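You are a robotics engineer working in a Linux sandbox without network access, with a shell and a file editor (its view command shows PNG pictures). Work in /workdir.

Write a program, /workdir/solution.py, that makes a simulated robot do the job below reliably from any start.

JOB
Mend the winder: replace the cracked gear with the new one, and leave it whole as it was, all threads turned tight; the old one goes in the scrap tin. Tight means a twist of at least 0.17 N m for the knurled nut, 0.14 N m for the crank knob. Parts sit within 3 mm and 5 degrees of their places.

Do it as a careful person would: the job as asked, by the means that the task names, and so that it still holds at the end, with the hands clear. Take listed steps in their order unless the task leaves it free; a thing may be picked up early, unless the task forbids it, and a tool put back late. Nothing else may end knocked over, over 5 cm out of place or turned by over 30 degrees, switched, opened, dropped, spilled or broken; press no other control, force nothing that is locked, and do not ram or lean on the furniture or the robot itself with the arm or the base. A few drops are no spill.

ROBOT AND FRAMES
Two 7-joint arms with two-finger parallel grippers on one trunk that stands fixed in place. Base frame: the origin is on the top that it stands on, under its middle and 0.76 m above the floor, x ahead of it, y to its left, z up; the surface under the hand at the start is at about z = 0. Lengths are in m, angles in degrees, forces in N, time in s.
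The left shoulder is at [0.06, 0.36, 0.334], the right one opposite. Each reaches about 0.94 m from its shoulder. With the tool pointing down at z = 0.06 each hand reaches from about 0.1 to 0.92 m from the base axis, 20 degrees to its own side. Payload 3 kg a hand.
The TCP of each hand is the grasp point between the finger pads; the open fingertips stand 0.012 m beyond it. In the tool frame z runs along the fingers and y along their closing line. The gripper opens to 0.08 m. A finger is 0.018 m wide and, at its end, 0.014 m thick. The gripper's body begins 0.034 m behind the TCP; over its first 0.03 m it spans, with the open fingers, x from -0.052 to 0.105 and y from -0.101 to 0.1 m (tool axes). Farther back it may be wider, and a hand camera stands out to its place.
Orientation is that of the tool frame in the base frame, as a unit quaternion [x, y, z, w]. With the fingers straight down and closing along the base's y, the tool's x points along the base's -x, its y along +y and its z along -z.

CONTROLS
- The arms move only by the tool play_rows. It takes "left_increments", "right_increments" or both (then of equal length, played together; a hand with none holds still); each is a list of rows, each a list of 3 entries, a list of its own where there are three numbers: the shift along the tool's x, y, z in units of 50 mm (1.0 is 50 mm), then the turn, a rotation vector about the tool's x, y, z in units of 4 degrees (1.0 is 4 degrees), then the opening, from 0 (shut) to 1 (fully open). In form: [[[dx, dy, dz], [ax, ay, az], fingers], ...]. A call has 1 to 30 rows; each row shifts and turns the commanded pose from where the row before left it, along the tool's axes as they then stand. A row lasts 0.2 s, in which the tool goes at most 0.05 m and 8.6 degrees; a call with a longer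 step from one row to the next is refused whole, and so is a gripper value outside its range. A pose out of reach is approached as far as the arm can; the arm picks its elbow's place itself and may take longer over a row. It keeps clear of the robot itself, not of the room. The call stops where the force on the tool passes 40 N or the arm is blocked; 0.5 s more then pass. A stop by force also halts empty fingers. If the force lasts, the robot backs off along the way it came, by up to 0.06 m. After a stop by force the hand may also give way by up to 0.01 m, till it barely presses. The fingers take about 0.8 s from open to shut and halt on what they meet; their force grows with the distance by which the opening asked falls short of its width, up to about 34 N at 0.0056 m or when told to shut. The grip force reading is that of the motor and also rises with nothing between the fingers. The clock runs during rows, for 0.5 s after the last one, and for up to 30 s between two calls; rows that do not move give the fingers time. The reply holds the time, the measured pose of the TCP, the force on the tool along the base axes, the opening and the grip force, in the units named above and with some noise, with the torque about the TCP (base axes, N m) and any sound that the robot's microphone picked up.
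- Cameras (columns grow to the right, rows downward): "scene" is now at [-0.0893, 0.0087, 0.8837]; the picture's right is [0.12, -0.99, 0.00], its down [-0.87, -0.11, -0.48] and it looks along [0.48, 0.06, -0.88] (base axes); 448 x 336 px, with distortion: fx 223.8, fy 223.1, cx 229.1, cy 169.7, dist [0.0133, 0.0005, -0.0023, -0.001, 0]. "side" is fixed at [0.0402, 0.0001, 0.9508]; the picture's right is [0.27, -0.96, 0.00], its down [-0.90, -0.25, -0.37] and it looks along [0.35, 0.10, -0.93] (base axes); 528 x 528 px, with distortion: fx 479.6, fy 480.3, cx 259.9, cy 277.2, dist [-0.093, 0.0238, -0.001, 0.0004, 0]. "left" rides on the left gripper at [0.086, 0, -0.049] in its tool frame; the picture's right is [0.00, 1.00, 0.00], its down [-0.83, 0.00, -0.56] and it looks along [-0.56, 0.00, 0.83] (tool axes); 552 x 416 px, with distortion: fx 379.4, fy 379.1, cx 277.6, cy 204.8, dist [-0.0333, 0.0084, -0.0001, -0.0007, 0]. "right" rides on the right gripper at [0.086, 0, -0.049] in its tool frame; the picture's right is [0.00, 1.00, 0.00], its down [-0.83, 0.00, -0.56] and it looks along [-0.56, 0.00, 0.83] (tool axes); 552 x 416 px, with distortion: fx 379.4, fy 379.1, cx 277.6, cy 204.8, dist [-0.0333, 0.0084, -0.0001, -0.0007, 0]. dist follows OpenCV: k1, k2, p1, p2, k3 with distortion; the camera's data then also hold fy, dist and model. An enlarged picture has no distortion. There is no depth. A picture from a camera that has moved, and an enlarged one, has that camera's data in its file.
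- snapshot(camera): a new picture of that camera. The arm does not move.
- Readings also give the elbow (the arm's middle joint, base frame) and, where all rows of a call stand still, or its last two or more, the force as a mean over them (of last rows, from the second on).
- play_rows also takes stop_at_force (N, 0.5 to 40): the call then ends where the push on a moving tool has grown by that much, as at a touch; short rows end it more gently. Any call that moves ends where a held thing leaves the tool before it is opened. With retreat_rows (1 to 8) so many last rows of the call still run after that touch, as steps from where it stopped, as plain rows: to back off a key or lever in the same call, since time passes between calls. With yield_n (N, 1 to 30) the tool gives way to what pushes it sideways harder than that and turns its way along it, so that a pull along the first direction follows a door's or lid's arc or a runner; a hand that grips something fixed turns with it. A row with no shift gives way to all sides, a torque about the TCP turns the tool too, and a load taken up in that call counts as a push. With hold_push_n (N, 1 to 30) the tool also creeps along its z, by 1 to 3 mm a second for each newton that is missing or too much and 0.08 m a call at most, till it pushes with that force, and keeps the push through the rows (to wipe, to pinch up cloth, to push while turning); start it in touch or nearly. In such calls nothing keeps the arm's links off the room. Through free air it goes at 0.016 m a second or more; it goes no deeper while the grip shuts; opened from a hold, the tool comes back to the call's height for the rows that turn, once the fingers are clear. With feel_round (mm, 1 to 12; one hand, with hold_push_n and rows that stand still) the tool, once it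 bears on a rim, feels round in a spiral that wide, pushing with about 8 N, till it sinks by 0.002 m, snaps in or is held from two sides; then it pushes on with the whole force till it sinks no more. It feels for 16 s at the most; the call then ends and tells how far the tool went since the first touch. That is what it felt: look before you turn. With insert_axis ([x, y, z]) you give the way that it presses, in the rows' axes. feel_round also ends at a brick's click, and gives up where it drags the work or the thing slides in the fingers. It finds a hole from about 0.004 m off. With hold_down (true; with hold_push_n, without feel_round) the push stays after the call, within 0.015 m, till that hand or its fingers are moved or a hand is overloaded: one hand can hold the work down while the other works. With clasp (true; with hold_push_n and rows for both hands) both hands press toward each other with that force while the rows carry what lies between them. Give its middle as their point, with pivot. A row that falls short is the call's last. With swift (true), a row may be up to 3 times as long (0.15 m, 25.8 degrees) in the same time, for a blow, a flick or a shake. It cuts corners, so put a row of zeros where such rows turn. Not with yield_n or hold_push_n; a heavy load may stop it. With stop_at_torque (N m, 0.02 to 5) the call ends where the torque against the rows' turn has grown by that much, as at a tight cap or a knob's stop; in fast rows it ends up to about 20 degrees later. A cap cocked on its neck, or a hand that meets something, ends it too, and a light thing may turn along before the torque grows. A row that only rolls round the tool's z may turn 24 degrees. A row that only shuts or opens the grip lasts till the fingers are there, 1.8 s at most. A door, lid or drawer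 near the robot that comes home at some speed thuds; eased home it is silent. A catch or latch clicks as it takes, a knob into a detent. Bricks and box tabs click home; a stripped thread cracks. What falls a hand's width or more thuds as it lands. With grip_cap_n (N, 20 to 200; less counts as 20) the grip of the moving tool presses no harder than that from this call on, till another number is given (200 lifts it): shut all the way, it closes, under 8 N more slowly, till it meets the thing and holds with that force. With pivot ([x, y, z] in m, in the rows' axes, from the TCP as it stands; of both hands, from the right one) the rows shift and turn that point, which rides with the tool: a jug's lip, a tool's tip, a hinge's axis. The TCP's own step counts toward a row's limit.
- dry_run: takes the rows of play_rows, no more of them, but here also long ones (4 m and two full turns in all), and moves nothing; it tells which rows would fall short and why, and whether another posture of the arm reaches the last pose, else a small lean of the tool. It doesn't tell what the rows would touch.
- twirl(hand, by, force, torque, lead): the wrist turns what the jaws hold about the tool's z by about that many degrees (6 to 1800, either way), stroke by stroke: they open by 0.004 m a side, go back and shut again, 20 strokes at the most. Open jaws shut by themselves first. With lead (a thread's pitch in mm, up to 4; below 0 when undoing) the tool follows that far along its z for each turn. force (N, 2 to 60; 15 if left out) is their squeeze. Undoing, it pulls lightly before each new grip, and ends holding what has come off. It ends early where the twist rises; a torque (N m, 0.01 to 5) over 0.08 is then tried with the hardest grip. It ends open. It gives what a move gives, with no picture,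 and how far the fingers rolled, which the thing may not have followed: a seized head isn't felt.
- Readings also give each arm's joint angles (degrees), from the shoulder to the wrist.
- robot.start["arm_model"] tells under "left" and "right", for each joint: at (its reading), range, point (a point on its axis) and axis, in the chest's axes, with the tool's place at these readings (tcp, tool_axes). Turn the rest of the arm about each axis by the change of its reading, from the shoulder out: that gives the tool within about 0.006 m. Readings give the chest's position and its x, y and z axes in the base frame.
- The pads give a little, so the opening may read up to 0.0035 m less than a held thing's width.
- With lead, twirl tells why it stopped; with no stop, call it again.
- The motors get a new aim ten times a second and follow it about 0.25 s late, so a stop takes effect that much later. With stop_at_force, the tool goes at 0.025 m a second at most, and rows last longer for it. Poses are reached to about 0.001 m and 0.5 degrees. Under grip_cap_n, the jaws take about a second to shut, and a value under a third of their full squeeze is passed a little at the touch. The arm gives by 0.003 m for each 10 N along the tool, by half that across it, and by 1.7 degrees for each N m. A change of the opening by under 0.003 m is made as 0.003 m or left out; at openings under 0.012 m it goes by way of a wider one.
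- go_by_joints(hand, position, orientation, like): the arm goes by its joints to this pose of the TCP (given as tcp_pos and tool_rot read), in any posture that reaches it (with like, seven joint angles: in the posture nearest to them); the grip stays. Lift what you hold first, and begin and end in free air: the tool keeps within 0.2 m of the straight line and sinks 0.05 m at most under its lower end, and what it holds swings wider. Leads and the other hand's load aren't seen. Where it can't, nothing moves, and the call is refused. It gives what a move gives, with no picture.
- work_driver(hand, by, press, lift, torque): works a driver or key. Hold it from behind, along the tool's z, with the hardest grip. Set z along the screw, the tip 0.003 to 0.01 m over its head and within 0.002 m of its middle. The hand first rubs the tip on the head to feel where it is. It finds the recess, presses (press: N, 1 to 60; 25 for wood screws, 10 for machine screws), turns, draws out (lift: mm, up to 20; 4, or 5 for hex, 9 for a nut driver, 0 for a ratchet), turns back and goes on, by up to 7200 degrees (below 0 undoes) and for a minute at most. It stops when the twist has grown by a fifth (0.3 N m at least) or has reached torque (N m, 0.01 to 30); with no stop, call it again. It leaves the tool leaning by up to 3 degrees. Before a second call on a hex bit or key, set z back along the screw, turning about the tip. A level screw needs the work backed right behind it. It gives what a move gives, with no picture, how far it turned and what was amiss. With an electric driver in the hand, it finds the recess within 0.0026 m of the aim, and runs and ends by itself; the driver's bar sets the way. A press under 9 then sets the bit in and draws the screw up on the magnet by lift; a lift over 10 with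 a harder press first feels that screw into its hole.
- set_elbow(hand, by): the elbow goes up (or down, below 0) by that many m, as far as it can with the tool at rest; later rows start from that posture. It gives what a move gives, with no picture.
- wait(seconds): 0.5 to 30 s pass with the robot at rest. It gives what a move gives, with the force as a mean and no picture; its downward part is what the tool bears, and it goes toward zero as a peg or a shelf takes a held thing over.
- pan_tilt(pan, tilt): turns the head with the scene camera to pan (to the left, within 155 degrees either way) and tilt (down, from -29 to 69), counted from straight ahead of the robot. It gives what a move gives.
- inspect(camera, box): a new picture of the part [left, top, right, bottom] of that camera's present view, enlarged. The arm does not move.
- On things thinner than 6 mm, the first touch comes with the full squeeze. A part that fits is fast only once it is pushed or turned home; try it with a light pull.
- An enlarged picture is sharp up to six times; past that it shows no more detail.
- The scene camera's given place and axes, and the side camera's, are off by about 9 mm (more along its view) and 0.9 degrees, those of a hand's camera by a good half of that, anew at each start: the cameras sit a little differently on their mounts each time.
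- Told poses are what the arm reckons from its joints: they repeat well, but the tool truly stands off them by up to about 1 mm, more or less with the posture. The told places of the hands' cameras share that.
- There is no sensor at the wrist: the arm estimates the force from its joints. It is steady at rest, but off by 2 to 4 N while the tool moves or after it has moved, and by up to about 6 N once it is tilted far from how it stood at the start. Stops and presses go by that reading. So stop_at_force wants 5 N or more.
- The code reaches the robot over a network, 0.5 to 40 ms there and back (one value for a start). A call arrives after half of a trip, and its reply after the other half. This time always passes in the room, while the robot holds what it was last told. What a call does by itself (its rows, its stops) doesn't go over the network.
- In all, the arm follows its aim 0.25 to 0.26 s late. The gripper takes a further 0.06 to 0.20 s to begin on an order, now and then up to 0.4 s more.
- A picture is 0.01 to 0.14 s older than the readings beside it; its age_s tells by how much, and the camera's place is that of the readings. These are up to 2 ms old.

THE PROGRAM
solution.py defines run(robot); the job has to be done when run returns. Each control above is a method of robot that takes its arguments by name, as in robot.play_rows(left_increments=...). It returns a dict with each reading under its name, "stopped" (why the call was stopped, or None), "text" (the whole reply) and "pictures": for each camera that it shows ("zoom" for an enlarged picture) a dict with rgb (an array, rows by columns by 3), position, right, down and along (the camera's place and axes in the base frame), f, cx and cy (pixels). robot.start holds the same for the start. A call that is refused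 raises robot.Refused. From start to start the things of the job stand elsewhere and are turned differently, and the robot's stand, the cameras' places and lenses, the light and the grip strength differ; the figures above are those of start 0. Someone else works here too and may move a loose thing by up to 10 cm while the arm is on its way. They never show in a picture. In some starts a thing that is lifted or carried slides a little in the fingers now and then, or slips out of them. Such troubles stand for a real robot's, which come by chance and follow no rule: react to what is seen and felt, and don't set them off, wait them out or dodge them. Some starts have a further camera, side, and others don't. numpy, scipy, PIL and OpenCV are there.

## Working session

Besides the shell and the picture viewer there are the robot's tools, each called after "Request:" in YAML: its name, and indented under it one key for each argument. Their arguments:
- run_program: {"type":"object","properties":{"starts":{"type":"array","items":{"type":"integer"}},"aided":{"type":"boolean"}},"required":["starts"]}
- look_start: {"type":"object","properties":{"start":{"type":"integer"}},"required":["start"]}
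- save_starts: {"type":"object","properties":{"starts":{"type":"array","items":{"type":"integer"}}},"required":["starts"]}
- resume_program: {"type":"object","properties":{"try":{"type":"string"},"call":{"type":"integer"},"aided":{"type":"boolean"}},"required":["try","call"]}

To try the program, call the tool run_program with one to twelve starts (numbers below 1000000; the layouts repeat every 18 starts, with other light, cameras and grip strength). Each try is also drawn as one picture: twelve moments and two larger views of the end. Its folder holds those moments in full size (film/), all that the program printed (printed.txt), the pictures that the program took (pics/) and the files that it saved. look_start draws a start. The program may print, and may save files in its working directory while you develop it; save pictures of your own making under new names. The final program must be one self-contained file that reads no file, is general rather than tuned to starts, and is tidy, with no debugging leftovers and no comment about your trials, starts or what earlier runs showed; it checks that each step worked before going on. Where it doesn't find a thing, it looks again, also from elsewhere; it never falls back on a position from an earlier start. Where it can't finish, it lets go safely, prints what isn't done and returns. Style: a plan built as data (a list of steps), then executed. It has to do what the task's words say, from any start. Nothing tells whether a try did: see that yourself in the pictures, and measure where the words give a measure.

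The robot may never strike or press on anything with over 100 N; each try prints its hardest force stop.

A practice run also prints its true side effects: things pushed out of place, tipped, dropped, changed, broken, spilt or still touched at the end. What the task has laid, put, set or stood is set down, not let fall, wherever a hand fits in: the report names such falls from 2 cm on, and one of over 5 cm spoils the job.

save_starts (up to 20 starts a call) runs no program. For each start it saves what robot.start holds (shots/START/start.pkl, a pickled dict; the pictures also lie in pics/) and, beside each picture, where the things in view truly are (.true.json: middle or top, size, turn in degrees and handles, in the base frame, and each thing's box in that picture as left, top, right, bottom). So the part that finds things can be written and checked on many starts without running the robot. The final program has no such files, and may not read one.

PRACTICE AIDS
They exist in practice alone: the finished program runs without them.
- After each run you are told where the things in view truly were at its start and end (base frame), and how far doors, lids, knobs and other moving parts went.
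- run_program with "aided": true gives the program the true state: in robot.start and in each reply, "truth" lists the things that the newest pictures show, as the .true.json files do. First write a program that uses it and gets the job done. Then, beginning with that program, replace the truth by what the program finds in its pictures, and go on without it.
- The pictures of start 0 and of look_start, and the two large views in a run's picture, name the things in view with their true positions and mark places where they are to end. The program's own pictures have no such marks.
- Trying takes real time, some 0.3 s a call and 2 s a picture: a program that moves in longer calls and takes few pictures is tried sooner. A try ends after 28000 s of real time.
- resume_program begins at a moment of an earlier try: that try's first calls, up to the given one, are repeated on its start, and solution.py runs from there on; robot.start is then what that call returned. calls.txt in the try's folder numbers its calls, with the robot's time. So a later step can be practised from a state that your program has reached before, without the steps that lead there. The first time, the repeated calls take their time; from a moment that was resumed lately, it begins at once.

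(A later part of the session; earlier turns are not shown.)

```bash
cd /workdir; sed -n 1,300p src/60_hand*
```

```text
# ---------------------------------------------------------------- moving and seeing

HOVER = 0.06        # the hand looks at a part from this far above its grasp
SLACK = 0.011       # and comes at it this much wider than the part
PROMISING = 0.15    # the merit of a rough pose that is worth a closer look
GLIMPSED = 0.3      # the support with which the winder as a whole counts as seen
BORNE_OUT = 0.5     # and that for a single thing
EASY_POSTURE = [65, 35, 0, 100, 0, 50, 50]


def hand_points(opening):
    return cloud(HAND + fingers(opening))


class Scout:
    """The right hand as it moves over the bench and looks about, with whatever it holds."""

    def __init__(self, robot, bench):
        self.robot, self.bench, self.arm = robot, bench, Arm(robot, "right")
        self.camera = View(robot.start["pictures"]["right"])
        self.mount = inverse(self.arm.tool) @ self.camera.pose
        self.held = self.in_hand = self.width = None

    def body(self, opening):
        """Points on the hand and on what it holds, in the tool's frame."""
        points = hand_points(opening)
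        return np.vstack([points, moved(self.in_hand, cloud(self.held.shape))]) if self.held else points

    def route(self, goal, *then, opening=0.05):
        """The corners of a low, clear way to a stance, or to as near above it as is safe.

        None if the arm cannot follow it, and go on from there to the further stances.
        """
        bench, start, width = self.bench, self.arm.stance, self.held and self.width
        relief, body = bench.relief(0.012, 0.03, self.held), self.body(width or 0.08)

        def lifted(corners):
            way = []
            for leg in zip(corners, corners[1:]):
                path = [leg[0], *between(*leg, 0.01, 6)]
                height = max(relief.depth(moved(tool_at(at_height(each, 0)), body)) for each in path)
                way += [at_height(corner, max(corner[2], height)) for corner in leg]
            return way

        depth = bench.relief(0.004, 0.022, self.held).depth(moved(tool_at(goal), self.body(width or opening)))
        end = raised(goal, max(depth + 0.008, 0))
        low, outward = min(start[2], goal[2]), [0.1, 0, 0, 0, 0]
        swung, shifted = np.r_[start[:2], low, goal[3:]], np.r_[goal[:2], low, start[3:]]
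        out, back = at_height(start, low) + outward, at_height(goal, low) + outward
        for choices in ([[], [swung], [shifted]], [[out], [back], [(out + back) / 2], [out, back]]):
            ways = [lifted([start, *corners, goal]) for corners in choices]
            for way in sorted(ways, key=lambda way: max(corner[2] for corner in way) + 0.002 * len(way)):
                if self.arm.reaches(*way, end, *then):
                    return [*way, end]
        return None

    def travel(self, *goals, opening=None):
        """Go to the first of some stances that there is a way to."""
        opening = opening or self.arm.opening
        corners = next(filter(None, (self.route(goal, opening=opening) for goal in goals)), None)
        if corners is None:
            raise OutOfReach("the arm finds no way")
        self.arm.move(corners[0])
        self.arm.opening = opening
        for corner in corners[1:]:
            if not np.allclose(corner, self.arm.stance):
                self.arm.move(corner)
        self.arm.rest().play()

    def untwist(self):
        """Work close to the trunk can wind the shoulder round; unwind it, high over the winder."""
        if abs(self.arm.reading("joint angles")[2]) > 70:
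            self.travel(np.r_[self.bench.base.pose[:2, 3] + [0.02, -0.15], 0.36, 60, 0])
            self.arm.go_like(self.arm.stance, EASY_POSTURE)

    def descend(self, stance, slow, force, beyond=0.0):
        """Go straight down to a stance or beyond, creeping from slow above it; tells how far above a touch came."""
        arm = self.arm
        arm.move(at_height(stance, arm.stance[2]))
        arm.move(at_height(stance, min(arm.stance[2], stance[2] + slow)), GENTLE).move(raised(stance, -beyond), CREEP)
        arm.play(stop_at_force=force)
        return arm.height - stance[2]

    def photograph(self, points=None, margin=0.0):
        """A picture of all that the camera sees, or enlarged on some points and a margin round them."""
        tool, size = self.arm.tool, np.array(self.camera.rgb.shape[1::-1])
        middle, half = size / 2, size / 2
        if points is not None:
            corners = (points[::5, None] + lattice([-margin, margin], [-margin, margin], [0])).reshape(-1, 3)
            pixels = np.clip(self.camera.pixels(corners, tool @ self.mount), 0, size)
            half = size * np.clip((np.ptp(pixels, axis=0) / size).max(), 1 / 6, 1) / 2
            middle = np.clip(middle_of(pixels), half, size - half)
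        box = [int(each) for each in np.r_[middle - half, middle + half]]
        picture = self.robot.inspect(camera="right", box=box)["pictures"]["zoom"]
        return View(picture, tool, self.mount, fingers(self.arm.reading("opening") + MM))

    def register(self, view, origin, reach, *without):
        """Measure where the winder stands by now, and from afar how it is turned; tells whether it was seen."""
        bench, pose = self.bench, origin
        freedom = np.array([0.02, 0.02, 0.0001, 0.02, 0.02, 0.5 if reach > 0.012 else 0.02])
        firm = [thing for thing in bench.mounted() if thing not in without]
        view.others, whole = bench.scene(*firm), bench.assembly(origin, firm)
        while reach > 0.012:
            pose, reach = capture(view, whole, pose, reach, np.linspace(-200, 200, 13) * reach), reach / 5
        pose, support = refine([view], whole, capture(view, whole, pose, reach), freedom)
        if support >= GLIMPSED:
            bench.shift_winder(pose @ inverse(origin))
        return support >= GLIMPSED

    def examine(self, thing, reach=0.006):
        """Measure a thing's pose afresh, and the winder's if it sits on that; tells whether it is there."""
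        bench, shape = self.bench, thing.shape
        view = self.photograph(moved(thing.pose, cloud(shape)), max(0.012, 0.03 - radius_of(shape)))
        if thing is bench.base:
            return self.register(view, thing.pose, reach)
        if thing.mounted and self.register(view, thing.pose, reach, thing):
            reach = 0.003
        view.others = bench.scene(thing)
        if thing.upset:
            pose, freedom = capture(view, shape, thing.pose, 0.003), freedom_of(shape, 0.0005, 0.0005, 1)
        elif thing.mounted and thing.thread:
            pose = capture(view, shape, bench.seat_of(thing) @ frame(z=0.005), 0.006, ways=[UP])
            freedom = freedom_of(shape, 0.00003, 0.01)
        else:
            turns = turns_within(shape, min(thing.period / 2, 0.6 / radius_of(shape)), 1.5 * MM)
            pose = capture(view, shape, thing.pose, reach, turns)
            freedom = freedom_of(shape, upright=0.0003 if thing.mounted or thing.soft else 0.00005, lean=thing.wobble)
        pose, support = refine([view], shape, pose, freedom, (3, 2, *SPANS) if thing.soft else SPANS)
        if support < BORNE_OUT:
            return False
        thing.tints = [*thing.tints[-60:], *view.tints_of(shape, pose)]
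        if not (thing.mounted or thing.upset):
            pose[2, 3] = thing.pose[2, 3]
        thing.pose = pose if thing.upset or thing.wobble > 1 else frame(*place_of(pose), yaw_of(pose))
        return True

    def hover_over(self, thing, *yaws):
        """Go to where the camera sees a loose thing well, at the first of some yaws that is in reach."""
        points = moved(thing.pose, cloud(thing.shape))
        over = np.r_[middle_of(points)[:2], points[:, 2].max() + max(HOVER, 1.2 * radius_of(thing.shape))]
        self.travel(*[np.r_[over, wrist_yaw(yaw), tilt] for tilt in (0, 20) for yaw in yaws], opening=0.08)

    def make_out(self, part):
        """Fit a part that may lie in any way near its pose to views from three sides; tells whether it is there."""
        bench, points, views = self.bench, moved(part.pose, cloud(part.shape)), []
        for yaw in sorted((0, 105, 210), key=lambda yaw: abs(yaw - self.arm.stance[3])):
            with suppress(OutOfReach):
                self.hover_over(part, yaw, yaw + 30, yaw - 30)
                views.append(self.photograph(points, 0.025))
                views[-1].others = bench.scene(part)
        if not views:
            return False
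        found = scan(views, part, (frame(*middle_of(points)), (0.02, 0.02, 0.008)), bench.ground(part))
        poses = [part.pose, *(pose for pose, _ in found)]
        if bench.off_seat(part)[0] < 0.015:
            poses.append(bench.seat_of(part))
        pose, support = polish(views, part, poses)
        if support >= BORNE_OUT:
            part.pose = pose
            bench.settle_on_bearer(part)
        return support >= BORNE_OUT

    def look_closely(self, thing, yaw=0):
        """Measure a loose thing's pose from above it; tells whether it is there."""
        if thing.upset:
            return self.make_out(thing)
        with suppress(OutOfReach):
            self.hover_over(thing, yaw, yaw + 60, yaw - 60, yaw + 180)
            return self.examine(thing, 0.012)
        return False

    def expect(self, thing, seen):
        if not seen:
            thing.missing = True
            raise Trouble(f"the {thing.name} is not to be seen where it should be")

    def sightings(self, thing, last):
        """Rough poses of a thing, each with a yaw to look from: below its last pose, then all over the bench."""
        bench, ground, nearest = self.bench, self.bench.ground(thing), -self.bench.mat_half[1]
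        if last is not None:
            points, nearest = moved(last, cloud(thing.shape)), moved(inverse(bench.mat), place_of(last))[1]
            yield frame(z=min((ground(points) - points[:, 2]).max(), 0)) @ last, 0
        area = bench.mat @ frame(x=-0.04), np.r_[bench.mat_half + [0.06, 0.1], 0]
        for yaw, ahead in ((90, 0.05), (0, 0.0), (180, 0.0)):
            for along in sorted(np.linspace(-0.7, 0.7, 4) * bench.mat_half[1], key=lambda each: abs(each - nearest)):
                with suppress(OutOfReach):
                    self.travel(np.r_[moved(bench.mat, (0.02, along - ahead, 0.23)), yaw + bench.yaw, 20], opening=0.08)
                    view = self.photograph()
                    view.others = bench.scene(thing)
                    found = [(pose, merit) for pose, merit in scan([view], thing, area, ground) if merit > PROMISING
                             and within([bench.backdrop()], moved(pose, cloud(thing.shape))).mean() < 0.05]
                    yield from ((pose, yaw) for pose, _ in best_of(found, 2))

    def search(self, thing):
        """Find a thing that is missing."""
        bench = self.bench
        if thing.mounted:
            self.travel(np.r_[moved(bench.base.pose, (0, 0, 0.3)), bench.yaw, 0], opening=0.08)
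            thing.missing = not self.register(self.photograph(), bench.base.pose, 0.1)
            if thing.missing:
                raise Trouble("the winder is nowhere to be seen")
            if not thing.hold:
                return
        last, upset = thing.pose, thing.pose is not None and thing.hold is not None
        thing.mounted, thing.upset, thing.missing = False, upset, True
        for pose, yaw in self.sightings(thing, last):
            thing.pose = pose
            if self.look_closely(thing, yaw):
                thing.missing = False
                return
            thing.pose = last
        raise Trouble(f"the {thing.name} is nowhere to be seen")


# ---------------------------------------------------------------- handling

PADS = lattice(np.linspace(-9, 9, 7), np.arange(-40, 40.1, 0.25), np.linspace(-8, 12, 6)) * MM
SLIDE_FREEDOM = np.array([0.003, 0.0003, 0.005, 1, 5, 5])


def span_of(part, tool):
    """The width of a part between the pads, and how far its middle lies off theirs."""
    across = PADS[within([(part.shape, part.pose)], moved(tool, PADS)), 1]
    low, high = across.min(initial=0), across.max(initial=0)
    return high - low, (low + high) / 2


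def skew_of(in_hand):
    """The turn by which flat jaws bring a part's axis square to their closing line, or along it."""
    axis = in_hand[:3, 2]
    goal = axis * ([0, 1, 0] if abs(axis[1]) > 0.7 else [1, 0, 1])
    return np.degrees(np.cross(axis, goal) / np.linalg.norm(goal))


def squared(in_hand):
    pinch = frame(z=PINCH)
    return turned(pinch, skew_of(in_hand)) @ inverse(pinch) @ in_hand


def righting(in_hand):
    """The hand's tilt that brings a held part most nearly upright, and the lean that is left."""
    tilt = np.clip(np.degrees(np.arctan2(in_hand[0, 2], -in_hand[2, 2])), *TILTS)
    return tilt, lean_of(tool_at(np.r_[0, 0, 0, 0, tilt]) @ in_hand)


def brushes(part, body):
    """Whether some points of the hand meet a part as they come straight down to where they are."""
    points = moved(part.pose, cloud(part.shape))
    body = body[((body < points.max(0)) & (body > points.min(0) - UP)).all(1)]
    path = body[:, None] + np.arange(0, np.ptp(points[:, 2]), 0.002)[:, None] * UP
    return within([(part.shape, part.pose)], path.reshape(-1, 3)).any()


def top_of(part, point):
    """The height of a part's top round a point."""
    column = point + lattice([-6, 0, 6], [-6, 0, 6], np.arange(-20, 60)) * MM
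    return column[within([(part.shape, part.pose)], column), 2].max(initial=point[2])


def grasps(part, first):
    """The stances in which a loose part might be taken, the best first; first is the yaw to begin with."""
    hold, axis = part.hold, part.pose[:3, 2]
    if lean_of(part.pose) > UPRIGHT:
        first = np.degrees(np.arctan2(axis[1], axis[0]))
    all_round = wrist_yaw(first + np.array([0, -30, 30, -60, 60, -90, 90, -120, 120, -150, 150, 180]))
    keyed = wrist_yaw(hold.yaw + yaw_of(part.pose) + np.array([0, 180]))
    places, tilts = [((0, 0, hold.height), keyed if hold.keyed else all_round)], [hold.tilt]
    if part.upset:
        places, tilts = places + [(point, all_round) for point in hold.others], (0, 12, -12, 24, -26, 36, 48)
    ranked = []
    for (point, yaws), tilt in product(places, tilts):
        for yaw in yaws[(yaws >= YAWS[0]) & (yaws <= YAWS[1])]:
            stance = np.r_[moved(part.pose, np.array(point) * MM), yaw, tilt]
            in_hand = inverse(tool_at(stance)) @ part.pose
            skew, lean = np.linalg.norm(skew_of(in_hand)), righting(squared(in_hand))[1]
            for share in (0, 0.5, -0.5, 1, -1) if part.upset else (0,):
                aside = polar(share * hold.leeway * MM, yaw)
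                if skew < 30:
                    ranked.append((round(lean / 15 + skew / 8 + 2 * abs(share)), stance + np.r_[aside, 0, 0, 0]))
    return [stance for _, stance in sorted(ranked, key=lambda each: each[0])
            if not any((np.abs(stance - miss) < [0.007, 0.007, 0.007, 20, 20]).all() for miss in part.misses)]


class Hand(Scout):
    """The right hand as it takes parts and puts them down."""

    as_seen = None

    def stance_round(self, part, *without):
        """The best stance in which to take a part that is clear of all things and in reach; None if none is."""
        bench, hold = self.bench, part.hold
        if part.mounted:
            yaw = hold.yaw + (yaw_of(part.pose) if hold.keyed else bench.yaw)
            return np.r_[moved(part.pose, (0, 0, hold.height * MM)), yaw, hold.tilt]
        floor, unreached = min(moved(part.pose, cloud(part.shape))[:, 2].min() - bench.floor, 0), []
        reliefs = [bench.relief(margin, floor, part, *without) for margin in (0.003, 0.001)]
        for relief, stance in product(reliefs, grasps(part, part.spot[2] + bench.yaw)):
            opening = span_of(part, tool_at(stance))[0] + SLACK
```

```bash
cd /workdir; sed -n 301,560p src/60_hand*
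```

```text
            body = moved(tool_at(stance), hand_points(opening))
            rise = max(relief.depth(body) + 0.0005, 0)
            stance, posture = raised(stance, rise), tuple(stance[3:])
            if opening > 0.08 or rise > (0.0035 if part.upset else 0.0006) or posture in unreached:
                continue
            if span_of(part, tool_at(raised(stance, 0.002)))[0] > 0.006 and not brushes(part, body + UP * rise):
                if self.route(raised(stance, HOVER), stance):
                    return stance
                unreached.append(posture)
        return None

    def approach(self, part):
        """Look at a part and bring the open fingers round it."""
        stance = self.stance_round(part)
        for _ in range(3):
            if stance is None:
                break
            self.travel(raised(stance, HOVER), opening=span_of(part, tool_at(stance))[0] + SLACK)
            self.expect(part, self.examine(part))
            before, stance = stance, self.stance_round(part)
            if stance is not None and np.abs(stance - before)[3:].max() < 8:
                self.width = span_of(part, tool_at(stance))[0]
                if part.upset:
                    part.misses += (stance,)
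                if self.descend(stance, 0.004, 8) > (0.007 if part.upset else 0.0015):
                    raise Trouble(f"the fingers met something on their way to the {part.name}")
                return stance
        raise Trouble(f"the hand cannot get at the {part.name}")

    def pinches(self):
        return -0.0035 < self.arm.reading("opening") - self.width < 0.002

    def view_of_held(self, part, guess):
        return self.photograph(moved(self.arm.tool @ guess, cloud(part.shape)), 0.008)

    def gauge(self, view, part, guess):
        """The pose of a part between the fingers, in the tool's frame, and its support."""
        pinch = frame(z=PINCH)
        shape = [Placed(part.shape, inverse(pinch) @ guess)]
        pose = capture(view, shape, view.tool @ pinch, 0.006, ways=view.tool[:3, [0, 2]].T)
        spin = 0.001 if is_round(part.shape) else 1
        pose, support = refine([view], shape, pose, SLIDE_FREEDOM * [1, 1, 1, 1, 1, spin])
        return inverse(view.tool) @ pose @ inverse(pinch) @ guess, support

    def take_hold(self, part):
        """Note how a part sits in the shut fingers."""
        tool = self.arm.tool
        if part.upset and abs(self.arm.reading("opening") - self.width) < 0.006:
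            self.width = self.arm.reading("opening")
        if not self.pinches():
            raise Trouble(f"the fingers did not shut on the {part.name}")
        in_hand = squared(frame(y=-span_of(part, tool)[1]) @ inverse(tool) @ part.pose)
        self.as_seen = self.gauge(self.view_of_held(part, in_hand), part, in_hand)[0]
        self.held, self.in_hand = part, in_hand @ frame(yaw=yaw_of(inverse(in_hand) @ self.as_seen))

    def has_slid(self):
        """Look whether the held part has slid in the fingers, and note how it sits by now."""
        part = self.held
        if not self.pinches():
            raise Trouble(f"the {part.name} has slipped")
        view = self.view_of_held(part, self.as_seen)
        seen, support = self.gauge(view, part, self.as_seen)
        shift, turn = map(np.linalg.norm, change_between(self.as_seen, seen))
        if support_of([view], part.shape, view.tool @ self.as_seen) > support - 0.05 or (shift < 0.0008 and turn < 1):
            return False
        self.in_hand, self.as_seen = self.in_hand @ inverse(self.as_seen) @ seen, seen
        return True

    def lift(self):
        """Draw the held part straight up, clear of what it sat on; if it sticks, leave it."""
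        arm, part, start = self.arm, self.held, self.arm.stance
        if arm.move(raised(start, part.entry * MM + 0.003), GENTLE).play(stop_at_force=15):
            arm.move(start, CREEP).play(stop_at_force=25)
            self.let_go(arm.tool @ self.in_hand)
            part.missing = True
            raise Trouble(f"the {part.name} did not come up freely")
        part.mounted, part.misses = False, ()

    def pick(self, part):
        self.approach(part)
        self.arm.grip(0).play(free=False, grip_cap_n=FULL_GRIP)
        self.take_hold(part)

    def stance_for(self, goal):
        return stance_of(goal @ inverse(self.in_hand))

    def facing(self, goal, yaw, period):
        """The goal, turned by whole periods so that the hand's yaw comes nearest to the one given."""
        return goal @ frame(yaw=period * round(wrapped(yaw - self.stance_for(goal)[3]) / period))

    def lower(self, stance, slow):
        """Let the held part down until it bears; tells how far above a stance that is."""
        gap = self.descend(stance, slow, 6, 0.004)
        if not self.pinches():
            raise Trouble(f"the {self.held.name} has slipped")
        return gap

    def rub(self, reach):
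        """Press the held part lightly on what it has met, and circle and rock it so that it finds its way in."""
        arm = self.arm
        middle, rock = raised(arm.stance, -0.0012), min(np.degrees(reach / radius_of(self.held.shape)) + 0.4, 4)
        for share in np.linspace(0, 1, 28):
            offset = polar(reach * min(0.4 + share, 1), 900 * share)
            arm.move(middle + np.r_[offset, 0, rock * np.sin(np.radians(1440 * share)), 0])
        arm.move(middle).play(free=False)

    def fit_on(self, goal, play):
        """Work the held part down on its bearer, to within play of a goal; returns the pose that it went to."""
        part = self.held
        turns = [side * angle for angle in np.arange(6, part.doubt + 1, 6) for side in (1, -1)]
        for turn, reach in [(0, 0.001), (0, 0.0016), *((turn, 0.0012) for turn in turns), (0, 0.0022)]:
            trial = goal @ frame(yaw=turn)
            gap = self.lower(self.stance_for(trial), part.entry * MM + 0.002)
            if gap > play:
                self.rub(reach)
                gap = self.lower(self.stance_for(trial), part.entry * MM + 0.002)
            if gap <= play:
                part.mounted = True
                return trial @ frame(z=max(gap, 0))
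            self.arm.move(raised(self.arm.stance, 0.002)).play()
        raise Trouble(f"the {part.name} does not go down on the {part.bearer}")

    def let_go(self, pose):
        part, self.held = self.held, None
        part.pose = pose
        self.arm.grip(self.width + SLACK).move(raised(self.arm.stance, HOVER)).rest().play()

    def stance_to_set(self, place, yaw):
        """The stance in which the held part comes down on a place, as upright as the hand can set it."""
        stance = np.r_[0, 0, 0, yaw, righting(self.in_hand)[0]]
        tool = tool_at(stance)
        stance[:3] = place - np.r_[(tool @ self.in_hand)[:2, 3], moved(tool, self.body(self.width))[:, 2].min()]
        return stance

    def free_spot(self, part):
        """The place on the mat, nearest to the part's spot, to leave it and take it again; and the hand's yaw."""
        bench, (across, along, first) = self.bench, part.spot
        relief, body = bench.relief(0.004, -0.02, part), self.body(self.width + SLACK)
        shifts = lattice(np.arange(-30, 31), np.arange(-60, 61), [0]) * 0.008
        shifts = shifts[np.argsort(np.linalg.norm(shifts, axis=1), kind="stable")]
        places = moved(bench.base.pose, shifts + np.array([across, along, 0]) * MM)
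        places = places[bench.on_mat(places, 0.04 if part.upset else 0.018)]
        for yaw in np.clip(wrist_yaw(first + bench.yaw + np.array([0, 180, 90, -90])), *YAWS):
            over, tried = self.stance_to_set(np.zeros(3), yaw), []
            points, turn = moved(tool_at(over), body), yaw_of(tool_at(over) @ self.in_hand)
            for place in places:
                if len(tried) > 7:
                    break
                if relief.depth(points + place) > 0 or any(np.linalg.norm(place - each) < 0.02 for each in tried):
                    continue
                stance, left = over + np.r_[place, 0, 0], replace(part, pose=frame(*place, turn), upset=False)
                if not within(bench.shunned, moved(left.pose, cloud(part.shape)), 0.008).any():
                    if self.route(stance, stance) and self.stance_round(left) is not None:
                        return place, yaw
                    tried.append(place)
        raise Trouble(f"there is no room for the {part.name}")

    def set_down(self, place, yaw):
        """Carry the held part to a place on the mat or in the tin, and leave it there."""
        part = self.held
        self.travel(self.stance_to_set(place, yaw))
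        self.has_slid()
        stance = self.stance_to_set(place, yaw)
        if self.lower(stance, 0.008) > 0.008 and self.lower(stance, 0.008) > 0.008:
            self.bench.shunned.append(([Solid((0, 22), (50, 22))], frame(*place)))
            raise Trouble(f"something is in the way where the {part.name} should go")
        pose = tool_at(stance) @ self.in_hand
        part.upset = part.upset or lean_of(pose) > UPRIGHT
        self.let_go(pose if part.upset else frame(*place, yaw_of(pose)))
        if part.upset:
            self.expect(part, self.make_out(part))
            self.bench.settle_on_mat(part)
        else:
            self.expect(part, self.examine(part))

    def park(self):
        self.set_down(*self.free_spot(self.held))

    def way_out(self, part):
        """A free shift along the ground into the open, if possible to where a part can be taken."""
        bench, points = self.bench, moved(part.pose, cloud(part.shape))
        close, wide = (bench.relief(margin, -0.02, part) for margin in (0, 0.025))

        def crowding(relief, shift):
            return np.mean(relief.under(points + shift) > points[:, 2] + 0.002)

        shifts = [np.r_[polar(reach, angle), 0] for reach in (0.02, 0.04) for angle in range(0, 360, 30)]
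        shifts.sort(key=lambda shift: (max(crowding(close, shift * share) for share in (0, 0.3, 0.6, 1)),
                                       crowding(wide, shift) + np.mean(~bench.on_mat(points + shift))))
        return next((shift for shift in shifts[:10]
                     if self.stance_round(replace(part, pose=frame(*shift) @ part.pose)) is not None), shifts[0])

    def drag(self, part):
        """Draw a part that is hemmed in toward the open, with the shut fingertips pressed on its top."""
        arm, relief, shift = self.arm, self.bench.relief(0.002, -0.02, part), self.way_out(part)
        points = moved(part.pose, np.array([(0, 0, part.hold.height), *part.hold.others]) * MM)
        for lead, point, yaw in product((0, 0.008), points, wrist_yaw(np.arange(0, 360, 15))):
            start = np.r_[point[:2] + shift[:2] / np.linalg.norm(shift) * lead, top_of(part, point) + FINGERTIP, yaw, 0]
            path = [start + np.r_[shift * share, 0, 0] for share in (0, 0.5, 1)]
            clear = all(relief.depth(moved(tool_at(each), hand_points(0))) < -0.002 for each in path)
            if clear and YAWS[0] < yaw < YAWS[1] and self.route(start, *path, opening=0.002):
                self.travel(start, opening=0.002)
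                self.descend(start, 0.006, 6, 0.006)
                pressed = raised(arm.stance, -0.0025)
                arm.move(pressed, CREEP).move(pressed + path[-1] - start, 0.003).play(stop_at_force=25)
                arm.move(raised(arm.stance, HOVER)).play()
                part.pose, part.misses = frame(*shift) @ part.pose, ()
                self.expect(part, self.make_out(part))
                return
        raise Trouble(f"the hand cannot reach the top of the {part.name}")

    def make_room(self, part):
        """Move a loose part that keeps the hand from another out of the way; failing that, drag the other out."""
        for other in self.bench.loose():
            if other is part or np.linalg.norm(place_of(other.pose) - place_of(part.pose)) > 0.2:
                continue
            stance = self.stance_round(part, other)
            if stance is not None and self.stance_round(other) is not None:
                self.bench.shunned.append((HAND + fingers(0.06), tool_at(stance)))
                self.shift(other)
                return
        self.drag(part)

    def shift(self, part):
        """Pick a loose part up and park it afresh."""
        self.pick(part)
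        self.lift()
        self.park()

    def stand_up(self, part):
        """Get a loose part to stand upright on the mat, where it can be taken by its proper hold."""
        if part.misses:
            self.expect(part, self.make_out(part))
        if len(part.misses) > 2:
            self.drag(part)
        for _ in range(8):
            free = self.stance_round(part) is not None
            if not part.upset:
                part.upset = not free
                if free:
                    return
            elif free:
                self.shift(part)
            else:
                self.make_room(part)
        raise Trouble(f"the {part.name} does not stand up")
```

```bash
cd /workdir; cat src/70_steps*; cat dev/hooks.py dev/drop.py dev/build.sh
```

```text
# ---------------------------------------------------------------- the steps

PITCH, THREAD_LENGTH = 0.001, 0.006
REGRIP = 0.009      # the fingers open by this much between two strokes
TIN_BOTTOM = 0.004
LEFT_HAND_AWAY, LEFT_POSTURE = np.array([0.4, 0.62, 0.443, 0, 0]), [25, -40, -47, 124, -28, 86, -12]
# The calibration's stances, in the winder's frame: far ones first, then near the right nut.
FAR_LOOKS = [(0, -0.10, 0.25, 0, 0), (0, -0.12, 0.25, 90, 0), (0, -0.10, 0.25, 180, 0)]
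NEAR_LOOKS = [(0, -0.132, 0.12, 200, 0), (0, -0.132, 0.12, 140, 0), (0, -0.165, 0.13, 90, 22), (0, -0.132, 0.12, 70, 0),
              (0, -0.132, 0.12, 0, 0), (-0.035, -0.132, 0.12, 0, -18)]


def clear_left_hand(hand):
    arm = Arm(hand.robot, "left")
    arm.move(at_height(arm.stance, LEFT_HAND_AWAY[2])).play()
    arm.go_like(LEFT_HAND_AWAY, LEFT_POSTURE)


def scene_views(robot):
    yield View(robot.start["pictures"]["scene"])
    for pan in (0, 20, -20):
        robot.pan_tilt(pan=pan, tilt=60)
        yield View(robot.snapshot(camera="scene")["pictures"]["scene"])


def find_winder(hand):
    """Find the mat, and the winder on it, roughly with the head's camera."""
    bench, steps = hand.bench, np.linspace(-0.035, 0.035, 25)
    for view in scene_views(hand.robot):
        found = find_mat(view)
        if found:
            mat, bench.mat_half, island = found
            bench.set_winder(frame(z=MAT_THICKNESS) @ island)
            trials = [bench.base.pose @ frame(yaw=half + turn) for half in (0, 180) for turn in range(-4, 5, 2)]
            view.map_edges(1.0)
            pose, merit = rank([view], bench.assembly(bench.base.pose), trials, lattice(steps, steps, [0]))
            if merit > 0.3:
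                bench.set_winder(pose)
                bench.mat = frame(z=MAT_THICKNESS) @ mat
                return
    raise Trouble("the winder is nowhere to be seen")


def calibrate_camera(hand):
    """Calibrate the hand camera's mount, and place the winder exactly, from views all round it."""
    bench, views = hand.bench, []
    marks = [bench.things[name] for name in ("plate", "right nut", "left nut")]
    for looks, margin, reach in ((FAR_LOOKS, 0.3, 0.02), (NEAR_LOOKS, 0.02, 0.006)):
        for *point, yaw, tilt in looks:
            with suppress(OutOfReach):
                hand.travel(np.r_[moved(bench.base.pose, point), yaw + bench.yaw, tilt], opening=0.08)
                views.append(hand.photograph(moved(marks[1].pose, cloud(NUT)), margin))
                if len(views) == 1:
                    whole = bench.assembly(bench.base.pose)
                    place_winder(bench, capture(views[0], whole, bench.base.pose, 0.045, np.arange(-5, 5.1)))
        for view in views:
            view.others = bench.scene(*marks)
        shape = bench.assembly(bench.base.pose, marks)
        hand.mount, pose, support = calibrate(views, hand.mount, shape, bench.base.pose, reach)
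        place_winder(bench, pose)
    if len(views) < 6 or support < GLIMPSED:
        raise Trouble("the camera could not be calibrated")


def place_winder(bench, pose):
    """Take a better pose of the winder, and with it of the mat that was seen round it."""
    bench.mat = frame(*place_of(pose) - place_of(bench.base.pose)) @ bench.mat
    bench.set_winder(frame(*place_of(pose), yaw_of(pose)))


def find(hand, thing):
    if thing.pose is None:
        hand.search(thing)


def room_to_turn(hand, part, stance):
    """The yaws between which the hand can turn a threaded part."""
    low, high = np.clip(np.array(part.thread.room) + hand.bench.yaw, *YAWS)
    while high - low > 50:
        if not hand.arm.reaches(at_yaw(stance, low - 10)):
            low += 15
        elif not hand.arm.reaches(at_yaw(stance, high + 10)):
            high -= 15
        else:
            return low, high
    raise Trouble(f"the wrist has no room to turn the {part.name}")


def unscrew(hand, part):
    """Turn a part up its thread, stroke by stroke, until it follows a light pull; it ends in the fingers."""
    arm, stance = hand.arm, hand.approach(part)
    seat = hand.bench.seat_of(part)[2, 3] + part.hold.height * MM
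    low, high = room_to_turn(hand, part, stance)
    while stance[2] < seat + part.entry * MM:
        arm.move(at_yaw(stance, low), turn=SPIN).grip(0)
        stance = raised(stance, PITCH * (high - low) / 360)
        arm.move(at_yaw(stance, high), turn=SPIN).play(free=False, grip_cap_n=FULL_GRIP)
        if not hand.pinches():
            raise Trouble(f"the fingers have lost the {part.name}")
        if stance[2] > seat + THREAD_LENGTH - PITCH:
            before = arm.height
            arm.move(raised(arm.stance, 0.0035)).rest().play(free=False)
            if arm.height - before > 0.0015:
                part.pose = frame(*stance_of(arm.tool)[:3] - UP * part.hold.height * MM)
                hand.take_hold(part)
                return
            arm.move(at_yaw(stance, high))
        arm.grip(hand.width + REGRIP)
    raise Trouble(f"the {part.name} does not come off its thread")


def grasp(hand, part):
    """Get a part into the fingers, off its thread if it is on one."""
    if not part.mounted:
        hand.stand_up(part)
        hand.pick(part)
    elif part.thread:
        unscrew(hand, part)
    else:
        hand.pick(part)
        part.turn = yaw_of(inverse(hand.bench.things[part.bearer].pose) @ part.pose)


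def take_off(hand, part):
    """Take a part off the winder and stand it on the mat."""
    if part.mounted:
        grasp(hand, part)
        hand.lift()
        if part.thread:
            hand.arm.move(at_yaw(hand.arm.stance, part.hold.yaw + hand.bench.yaw), turn=SPIN).play()
        hand.park()
    hand.stand_up(part)


def scrap(hand, gear, tin):
    """Lay the old gear in the tin; the new one is to go in turned as that one was."""
    bench = hand.bench
    if not bench.in_tin(gear) or hand.stance_round(gear) is not None:
        hand.expect(tin, hand.look_closely(tin))
        grasp(hand, gear)
        hand.lift()
        hand.set_down(moved(tin.pose, (0, 0, TIN_BOTTOM)), gear.hold.yaw + bench.yaw)
    if not bench.in_tin(gear):
        raise Trouble("the cracked gear is not in the tin")
    bench.things["new gear"].turn = gear.turn


def align_winder(hand):
    """Measure how the winder is turned, from where its two studs stand."""
    bench, ends = hand.bench, []
    for stud in (bench.things["left stud"], bench.things["right stud"]):
        hand.expect(stud, hand.look_closely(stud))
        ends.append(stud.pose[:2, 3].copy())
    across, along = ends[0] - ends[1]
    pose = frame(*np.mean(ends, 0), bench.floor, np.degrees(np.arctan2(-across, along)))
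    bench.shift_winder(pose @ inverse(bench.base.pose))


def put_on(hand, part):
    """Set a part on its bearer; a threaded one is turned until its thread takes."""
    bench = hand.bench
    if part.mounted and (part.thread or bench.is_seated(part)):
        return
    take_off(hand, part)
    bearer = bench.things[part.bearer]
    if bearer is bench.base:
        align_winder(hand)
    yaw = part.hold.yaw + bench.yaw
    over = moved(bench.seat_of(part), (0, 0, part.hold.height * MM + HOVER))
    hand.travel(np.r_[over, yaw, part.hold.tilt], opening=0.08)
    hand.expect(bearer, hand.examine(bearer))
    hand.pick(part)
    hand.lift()
    goal = hand.facing(bench.seat_of(part), yaw, part.period)
    hand.travel(hand.stance_for(goal))
    if hand.has_slid() and (part.thread or abs(hand.stance_for(goal)[4] - part.hold.tilt) > 8):
        raise Trouble(f"the {part.name} has slid in the fingers")
    hand.let_go(start_thread(hand, goal, yaw) if part.thread else hand.fit_on(goal, 0.0015))
    hand.expect(part, hand.examine(part))
    if not (part.thread or bench.is_seated(part)):
        raise Trouble(f"the {part.name} is not in its place")


def start_thread(hand, goal, yaw):
    """Set the held part on its thread and give it a first stroke; returns the pose that it went to."""
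    arm, part = hand.arm, hand.held
    low, high = room_to_turn(hand, part, arm.stance)
    hand.descend(raised(hand.stance_for(goal), part.entry * MM + 0.004), 0, 8)
    goal = hand.facing(goal, high, 1)
    arm.move(at_height(hand.stance_for(goal), arm.stance[2]), turn=SPIN).play()
    goal = hand.fit_on(goal, THREAD_LENGTH + 0.0013)
    arm.move(raised(at_yaw(arm.stance, low), -0.001 - PITCH * (high - low) / 360), turn=SPIN).play(free=False)
    arm.grip(hand.width + REGRIP).move(at_yaw(arm.stance, yaw), turn=SPIN)
    return goal


def felt_twist(hand, start, end, squeeze):
    """One stroke from start to end; returns the twist that the part resists with, as it goes when let go."""
    arm = hand.arm
    arm.move(start, turn=SPIN).grip(0).move(end, turn=SPIN).rest(3).play(free=False, grip_cap_n=squeeze)
    held = arm.reading("moment")[2]
    arm.grip(hand.width + REGRIP).rest(3).play(free=False)
    return held - arm.reading("moment")[2]


def screw_home(hand, part):
    """Run a part down its thread with a light grip, then tighten it in short strokes, measuring the twist."""
    put_on(hand, part)
    bench, arm, stance = hand.bench, hand.arm, hand.approach(part)
    seat = bench.seat_of(part)[2, 3] + part.hold.height * MM
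    low, high = room_to_turn(hand, part, stance)

    def run_down(stance, press):
        lower = at_height(stance, max(stance[2] - PITCH * (high - low) / 360, seat))
        arm.move(at_yaw(stance, high), turn=SPIN).grip(0).move(raised(at_yaw(lower, low), -press), turn=SPIN)
        arm.grip(hand.width + REGRIP).play(free=False, grip_cap_n=LIGHT_GRIP)
        return lower

    while stance[2] > seat:
        stance = run_down(stance, 0.0007 if stance[2] > seat + 0.002 else 0)
    stance = at_height(stance, seat)
    for count in range(20):
        start = low + 10 + count * 7 % 40
        twist = felt_twist(hand, at_yaw(stance, start), at_yaw(stance, start - 6), FIRM_GRIP if count < 8 else FULL_GRIP)
        if twist > part.thread.twist + 0.06:
            break
        if twist < 0.08:
            run_down(stance, 0)
    else:
        raise Trouble(f"the {part.name} does not come tight")
    back = at_yaw(stance, part.hold.yaw + bench.yaw)
    arm.move(back, turn=SPIN).play()
    arm.move(raised(back, HOVER)).rest().play()
    hand.expect(part, hand.examine(part))
    if not bench.is_seated(part):
        take_off(hand, part)
        raise Trouble(f"the {part.name} came tight before it was down on its seat")
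    print(f"the {part.name} holds a twist of {twist:.2f} N m")


def turn_back(hand, crank):
    """Fitting the parts may have turned the gears: lead the crank by its handle back to where it stood."""
    bench, arm = hand.bench, hand.arm

    def at_handle(pose):
        return np.r_[moved(pose, np.array(HANDLE) * MM), yaw_of(pose), 0]

    for _ in range(3):
        hand.travel(raised(at_handle(crank.pose), HOVER), opening=0.034)
        hand.expect(crank, hand.examine(crank))
        error = wrapped(yaw_of(crank.pose) - bench.yaw - crank.turn)
        if abs(error) < 2:
            return
        if hand.descend(at_handle(crank.pose), 0.004, 8) > 0.0015:
            raise Trouble("the fingers met something on their way to the crank's handle")
        arm.grip(0).play(free=False, grip_cap_n=LIGHT_GRIP)
        crank.pose = crank.pose @ frame(yaw=-error)
        arm.move(at_handle(crank.pose), 0.001).rest().grip(0.034).play(free=False)
    raise Trouble("the crank does not turn back")


def withdraw(hand):
    hand.travel(at_height(hand.arm.stance, 0.26), opening=0.08)


PLAN = [
    (find_winder,),
    (clear_left_hand,),
    (calibrate_camera,),
    (find, "tin"),
    (find, "new gear"),
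    (take_off, "cone"),
    (take_off, "knob"),
    (take_off, "crank"),
    (take_off, "right nut"),
    (take_off, "left nut"),
    (take_off, "plate"),
    (scrap, "cracked gear", "tin"),
    (put_on, "new gear"),
    (put_on, "plate"),
    (put_on, "left nut"),
    (screw_home, "left nut"),
    (put_on, "right nut"),
    (screw_home, "right nut"),
    (put_on, "crank"),
    (put_on, "knob"),
    (screw_home, "knob"),
    (put_on, "cone"),
    (turn_back, "crank"),
    (withdraw,),
]


# ---------------------------------------------------------------- carrying out the plan

ATTEMPTS = 10


def describe(step):
    return " ".join([step[0].__name__.replace("_", " "), *step[1:2]])


def empty_hand(hand):
    """Park what the fingers hold, unless it is gone or sits on the winder; leave the hand clear of the work."""
    arm, part = hand.arm, hand.held
    arm.rows = []
    if part:
        arm.rest(3).play(free=False)
        if arm.reading("opening") > 0.005 and not part.mounted:
            if not hand.pinches():
                part.upset, hand.width = True, arm.reading("opening")
            hand.lift()
            hand.park()
            return
        part.pose, part.missing, hand.held = arm.tool @ hand.in_hand, True, None
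    if arm.stance[2] < 0.2:
        arm.grip(arm.reading("opening") + 0.008).move(raised(arm.stance, HOVER), GENTLE).play(stop_at_force=15)


def attempt(hand, step):
    """Carry out a step, recovering from its troubles; tells whether it got done."""
    things = hand.bench.things
    for count in range(ATTEMPTS):
        try:
            if count:
                empty_hand(hand)
            hand.untwist()
            for thing in things.values():
                if thing.missing:
                    hand.search(thing)
            step[0](hand, *[things[name] for name in step[1:]])
            return True
        except (Trouble, hand.robot.Refused) as trouble:
            print(f"{describe(step)}: {trouble}")
    return False


def stand_down(hand):
    """Give up safely: put down whatever is still held, if need be on what is right below, and withdraw."""
    with suppress(Trouble, hand.robot.Refused):
        empty_hand(hand)
    with suppress(Trouble, hand.robot.Refused):
        if hand.held:
            hand.descend(at_height(hand.arm.stance, hand.bench.floor), 0.03, 6)
            hand.let_go(hand.arm.tool @ hand.in_hand)
        if hand.bench.mat is not None:
            withdraw(hand)


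def run(robot):
    hand = Hand(robot, Bench())
    for number, step in enumerate(PLAN):
        if not attempt(hand, step):
            stand_down(hand)
            print("not done:", ", ".join(map(describe, PLAN[number:])))
            return
    print("the winder is mended")


# ================================================================ dev hooks
import time as _time, pickle as _pickle, os as _os, sys as _sys
np.set_printoptions(suppress=True, linewidth=200, precision=2)
_T0=_time.time(); _S={'n':0,'t':0,'truth':{},'calls':0}
_print=print; _LOG=open('log.txt','a')
def _log(*a): _print('[%4.0f %4.0f c%d]'%(_time.time()-_T0,_S['t'],_S['calls']),*a,flush=True,file=_LOG)
def print(*a): _print(*a); _log('PRINT',*a)
def _show(T): return '%s y%.1f l%.1f'%(np.round(T[:3,3]*1000,1),yaw_of(T),lean_of(T))
def _st(s): return str(np.round(s*[1e3,1e3,1e3,1,1],1))
class _Robot:
    def __init__(s,r): s.r=r; s.start=r.start; s.Refused=r.Refused
    def __getattr__(s,k):
        f=getattr(s.r,k)
        def g(**kw):
            rep=f(**kw); _S['calls']+=1; _S['t']=rep.get('time',_S['t'])
            if rep.get('truth'): _S['truth']=rep['truth']
            if k=='dry_run':
                if 'every row' not in rep['text']: _log('  dry:',rep['text'][:160].replace('\n',' '))
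            elif k!='inspect':
                ks=[l[:110] for l in rep['text'].split('\n') if l and not l.startswith(('stops so far','left_','right_','chest','head','time','right joints','left joints'))]
                if ks: _log('  TXT',ks)
            return rep
        return g
_play=Arm.play
def _p(self,free=True,**o):
    want=self.stance.copy(); n=len(self.rows)
    try: return _play(self,free,**o)
    finally:
        m=stance_of(self.tool); _log('  play',n,o if o else '','at',_st(m),'e',_st(m-want),'F',self.reading('contact_force'),'Mz',self.reading('moment')[2],'op',self.reading('opening'),self.reading('grip_force'),'J',self.reading('joint angles')[[0,2,6]].round())
Arm.play=_p
_refine=refine; _LAST=[]
def refine(views,shape,pose,freedom,*a):
    r=_refine(views,shape,pose,freedom,*a); _LAST.append((views[0],shape,pose,r)); del _LAST[:-12]; _S['views']=views; return r
def _save(tag,items,**more):
    _S['n']+=1; v=items[-1][0]; name='%03d_%s'%(_S['n'],tag.replace(' ','_'))
    im=(255*(v.rgb[:,:,::-1]/255)**0.7).astype(np.uint8).copy()
    for j,(v_,shape,_,r) in enumerate(items):
        pts,_w=v_.edges(shape,r[0],500)
        for p in v.pixels(moved(r[0],pts)): cv2.circle(im,(int(p[0]*8),int(p[1]*8)),6,(0,255,0) if j==len(items)-1 else (255,0,255),-1,cv2.LINE_AA,3)
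    cv2.putText(im,' '.join('%.2f'%i[3][1] for i in items),(3,400),0,0.7,(0,255,255),2); cv2.imwrite(name+'.jpg',im)
    _pickle.dump(dict(rgb=v.rgb.astype(np.uint8),focal=v.focal,centre=v.centre,lens=v.lens,tool=v.tool,pose=v.pose,fits=[(i[2],i[3]) for i in items],truth=_S['truth'],state=_state(_S['hand']),**more),open(name+'.pkl','wb'))
    return name
def _true(thing):
    key={'right nut':'knurled nut','left nut':'knurled nut','knob':'crank knob','plate':'bridge plate','cone':'winding cone','tin':'scrap tin'}.get(thing.name,thing.name)
    c=[t for t in _S['truth'] if t['name']==key]
    if not c or thing.pose is None: return ''
    t=min(c,key=lambda t:np.linalg.norm(np.array(t.get('centre',t.get('top')))[:2]-thing.pose[:2,3]))
    return 'TRUE %s y%s t%s %s'%(t.get('centre',t.get('top')),t.get('yaw'),t.get('tilt'),t.get('foot_top_z'))
_ex=Scout.examine
def _e(self,thing,*a,**k):
    del _LAST[:]; before=thing.pose; b0=self.bench.base.pose; t=_time.time(); st=_state(self); ok=_ex(self,thing,*a,**k)
    name=_save(thing.name,list(_LAST)[-2:],before=st); d=inverse(before)@thing.pose
    _log(name,'OK' if ok else 'NOT SEEN','sup',[round(float(i[3][1]),2) for i in _LAST],_show(thing.pose),'d',_show(d),'base d',_show(inverse(b0)@self.bench.base.pose)[:-5],_true(thing),'%.1fs'%(_time.time()-t))
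    return ok
Scout.examine=_e
_mo=Scout.make_out
def _m(self,thing):
    del _LAST[:]; t=_time.time(); st=_state(self); ok=_mo(self,thing); items=sorted(_LAST,key=lambda i:i[3][1])
    if not items: _log('NO VIEWS'); return ok
    n=_S['n']
    for j,v in enumerate(_S['views']):
        _S['n']=n; name=_save('out%d '%j+thing.name,[(v,*items[-1][1:])],before=st)
    _log(name,'OK' if ok else 'NOT SEEN',[(int(lean_of(i[3][0])),round(float(i[3][1]),2)) for i in items[::-1]],_show(items[-1][3][0]),'mid',middle_of(moved(items[-1][3][0],cloud(thing.shape)))*1e3,'M' if thing.mounted else 'U' if thing.upset else 'S',_true(thing),'%.1fs'%(_time.time()-t))
    return ok
Scout.make_out=_m
_ga=Hand.gauge
def _g(self,view,part,guess,*a,**k):
    del _LAST[:]; r=_ga(self,view,part,guess,*a,**k); name=_save('hand '+part.name,list(_LAST)[-1:],guess=guess); s,t=change_between(guess,r[0])
    _log(name,'sup %.2f'%r[1],'shift',s*1e3,'turn',t,_true(part)); return r
Hand.gauge=_g
_hs=Hand.has_slid
def _h(self):
    r=_hs(self); _log('SLID' if r else 'firm',self.held.name); return r
Hand.has_slid=_h
_scan=scan
def scan(views,thing,area,*a):
    t=_time.time(); r=_scan(views,thing,area,*a); view=views[0]
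    if area[1][0]>0.05 and r:
        top=best_of(r,4); name=_save('scan '+thing.name,[(view,thing.shape,f[0],f) for f in top[2::-1]])
        _log(name,[(_show(p),round(float(s),2)) for p,s in top],_true(thing),'%.1fs'%(_time.time()-t))
    return r
_sr=Hand.stance_round
def _s(self,part,*w):
    t=_time.time(); r=_sr(self,part,*w)
    if (part.upset or r is None) and _sys._getframe(1).f_code.co_name in('approach','stand_up','make_room'): _log('ROUND',part.name,*[o.name for o in w],None if r is None else _st(r),'' if r is None else 'w%.1f left %.0f'%(span_of(part,tool_at(r))[0]*1e3,righting(squared(inverse(tool_at(r))@part.pose))[1]),'%.1fs'%(_time.time()-t))
    return r
Hand.stance_round=_s
_wo=Hand.way_out
def _w(self,part):
    t=_time.time(); r=_wo(self,part); _log('WAY OUT',part.name,r*1e3,'%.1fs'%(_time.time()-t)); return r
Hand.way_out=_w
_aw=align_winder
def align_winder(hand):
    b=hand.bench.base.pose; _aw(hand); _log('ALIGN',_show(b),'->',_show(hand.bench.base.pose))
_cal=calibrate
def calibrate(views,mount,shape,pose,reach):
    t=_time.time(); r=_cal(views,mount,shape,pose,reach); s,u=change_between(mount,r[0]); _log('calib',len(views),s*1e3,u,_show(r[1]),'sup %.2f'%r[2],'%.1fs'%(_time.time()-t))
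    if len(views)>4:
        for v in views:
            f=_refine([v],shape,r[1],np.array([.02,.02,.0001,.02,.02,.5])); _log('   ',_save('cal',[(v,shape,r[1],(r[1],f[1]))]),_show(inverse(r[1])@f[0]),'%.2f'%f[1])
    return r
_ft=felt_twist
def felt_twist(*a):
    r=_ft(*a); _log('TWIST %.2f'%r); return r
def _state(hand):
    b=hand.bench
    return dict(things={n:{k:v for k,v in vars(t).items() if k in('pose','mounted','turn','upset','missing','tints','misses')} for n,t in b.things.items()},mat=b.mat,mat_half=b.mat_half,mount=hand.mount,held=hand.held.name if hand.held else None,in_hand=hand.in_hand,as_seen=hand.as_seen,width=hand.width,stance=hand.arm.stance,aim=hand.arm.aim,opening=hand.arm.opening,calls=_S['calls'])
_attempt=attempt
def attempt(hand,step):
    _S['hand']=hand; k=PLAN.index(step); _S['step']=k
    _pickle.dump(dict(_state(hand),camera=vars(hand.camera)),open('state_%02d.pkl'%k,'wb'))
    _log('=== STEP',k,describe(step)); return _attempt(hand,step)
_sd=stand_down
def stand_down(hand): _log('=== STAND DOWN'); _sd(hand)
_run=run
def run(robot):
    robot=_Robot(robot); _S['seed']=int(abs(robot.start['right_tcp_pos'][0]*1e4+robot.start['pictures'].get('scene',{'f':0})['f']*1e3))
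    if RESUME:
        import glob; fn=min(glob.glob(RESUME),key=lambda f:np.linalg.norm(_pickle.load(open(f,'rb'))['aim'][:3,3]-robot.start['right_tcp_pos'])); _log('RESUME',fn)
        s=_pickle.load(open(fn,'rb')); k=int(fn[-6:-4]); _S['calls']=s['calls']
        cam=View.__new__(View); vars(cam).update(s['camera']); hand=Hand.__new__(Hand)
        hand.robot,hand.bench,hand.arm,hand.camera=robot,Bench(),Arm(robot,'right'),cam
        hand.mount,hand.held,hand.in_hand,hand.as_seen,hand.width=s['mount'],None,None,None,s['width']
        for n,d in s['things'].items(): vars(hand.bench.things[n]).update(d)
        hand.bench.mat,hand.bench.mat_half=s['mat'],s['mat_half']; hand.arm.opening=s['opening']
        for step in PLAN[k:STOP if STOP>0 else k-STOP]:
            if not attempt(hand,step): break
        return
    del PLAN[STOP:]
    _run(robot)

# ---- dev only: let go of carried parts on purpose, to practise the recovery
_DROP=dict(p=DROP_P if 'DROP_P' in globals() else 0.4,done=set(),rng=None)
_play2=Arm.play
def _pd(self,free=True,**o):
    hand=_S.get('hand'); D=_DROP
    if D['rng'] is None: D['rng']=np.random.default_rng(_S['seed'])
    if hand and hand.held and self is hand.arm and not o and free and len(self.rows)>5 and _sys._getframe(1).f_code.co_name=='travel' and _S['step'] not in D['done']:
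        D['done'].add(_S['step'])
        if D['rng'].random()<D['p']:
            rows=self.rows; k=int(D['rng'].integers(1,len(rows)-2)); w=float(min((hand.width+0.004)/0.08,1))
            rows=rows[:k]+[[r[0],r[1],w] for r in rows[k:k+3]]
            for i in range(0,len(rows),30): self.reply=self.robot.play_rows(right_increments=rows[i:i+30])
            _log('DROPPED',hand.held.name,'row',k,'of',len(self.rows),'at',_st(stance_of(self.tool)))
            self.rows=[]; self.rebase(); raise Trouble('dropped on purpose')
    return _play2(self,free,**o)
Arm.play=_pd
#!/bin/bash
# build.sh [stop-step] [resume-state] [extra.py]  (no args: dev build of the whole plan; "final": no hooks)
cd /workdir
cat src/[1-9]*.py > solution.py
if [ "$1" != final ]; then cat dev/hooks.py >> solution.py; echo "STOP=${1:-99}; RESUME='${2:+/workdir/$2}'" >> solution.py; [ -n "$3" ] && cat $3 >> solution.py; fi
python3 -c "import ast;ast.parse(open('solution.py').read())" && wc -l solution.py
```

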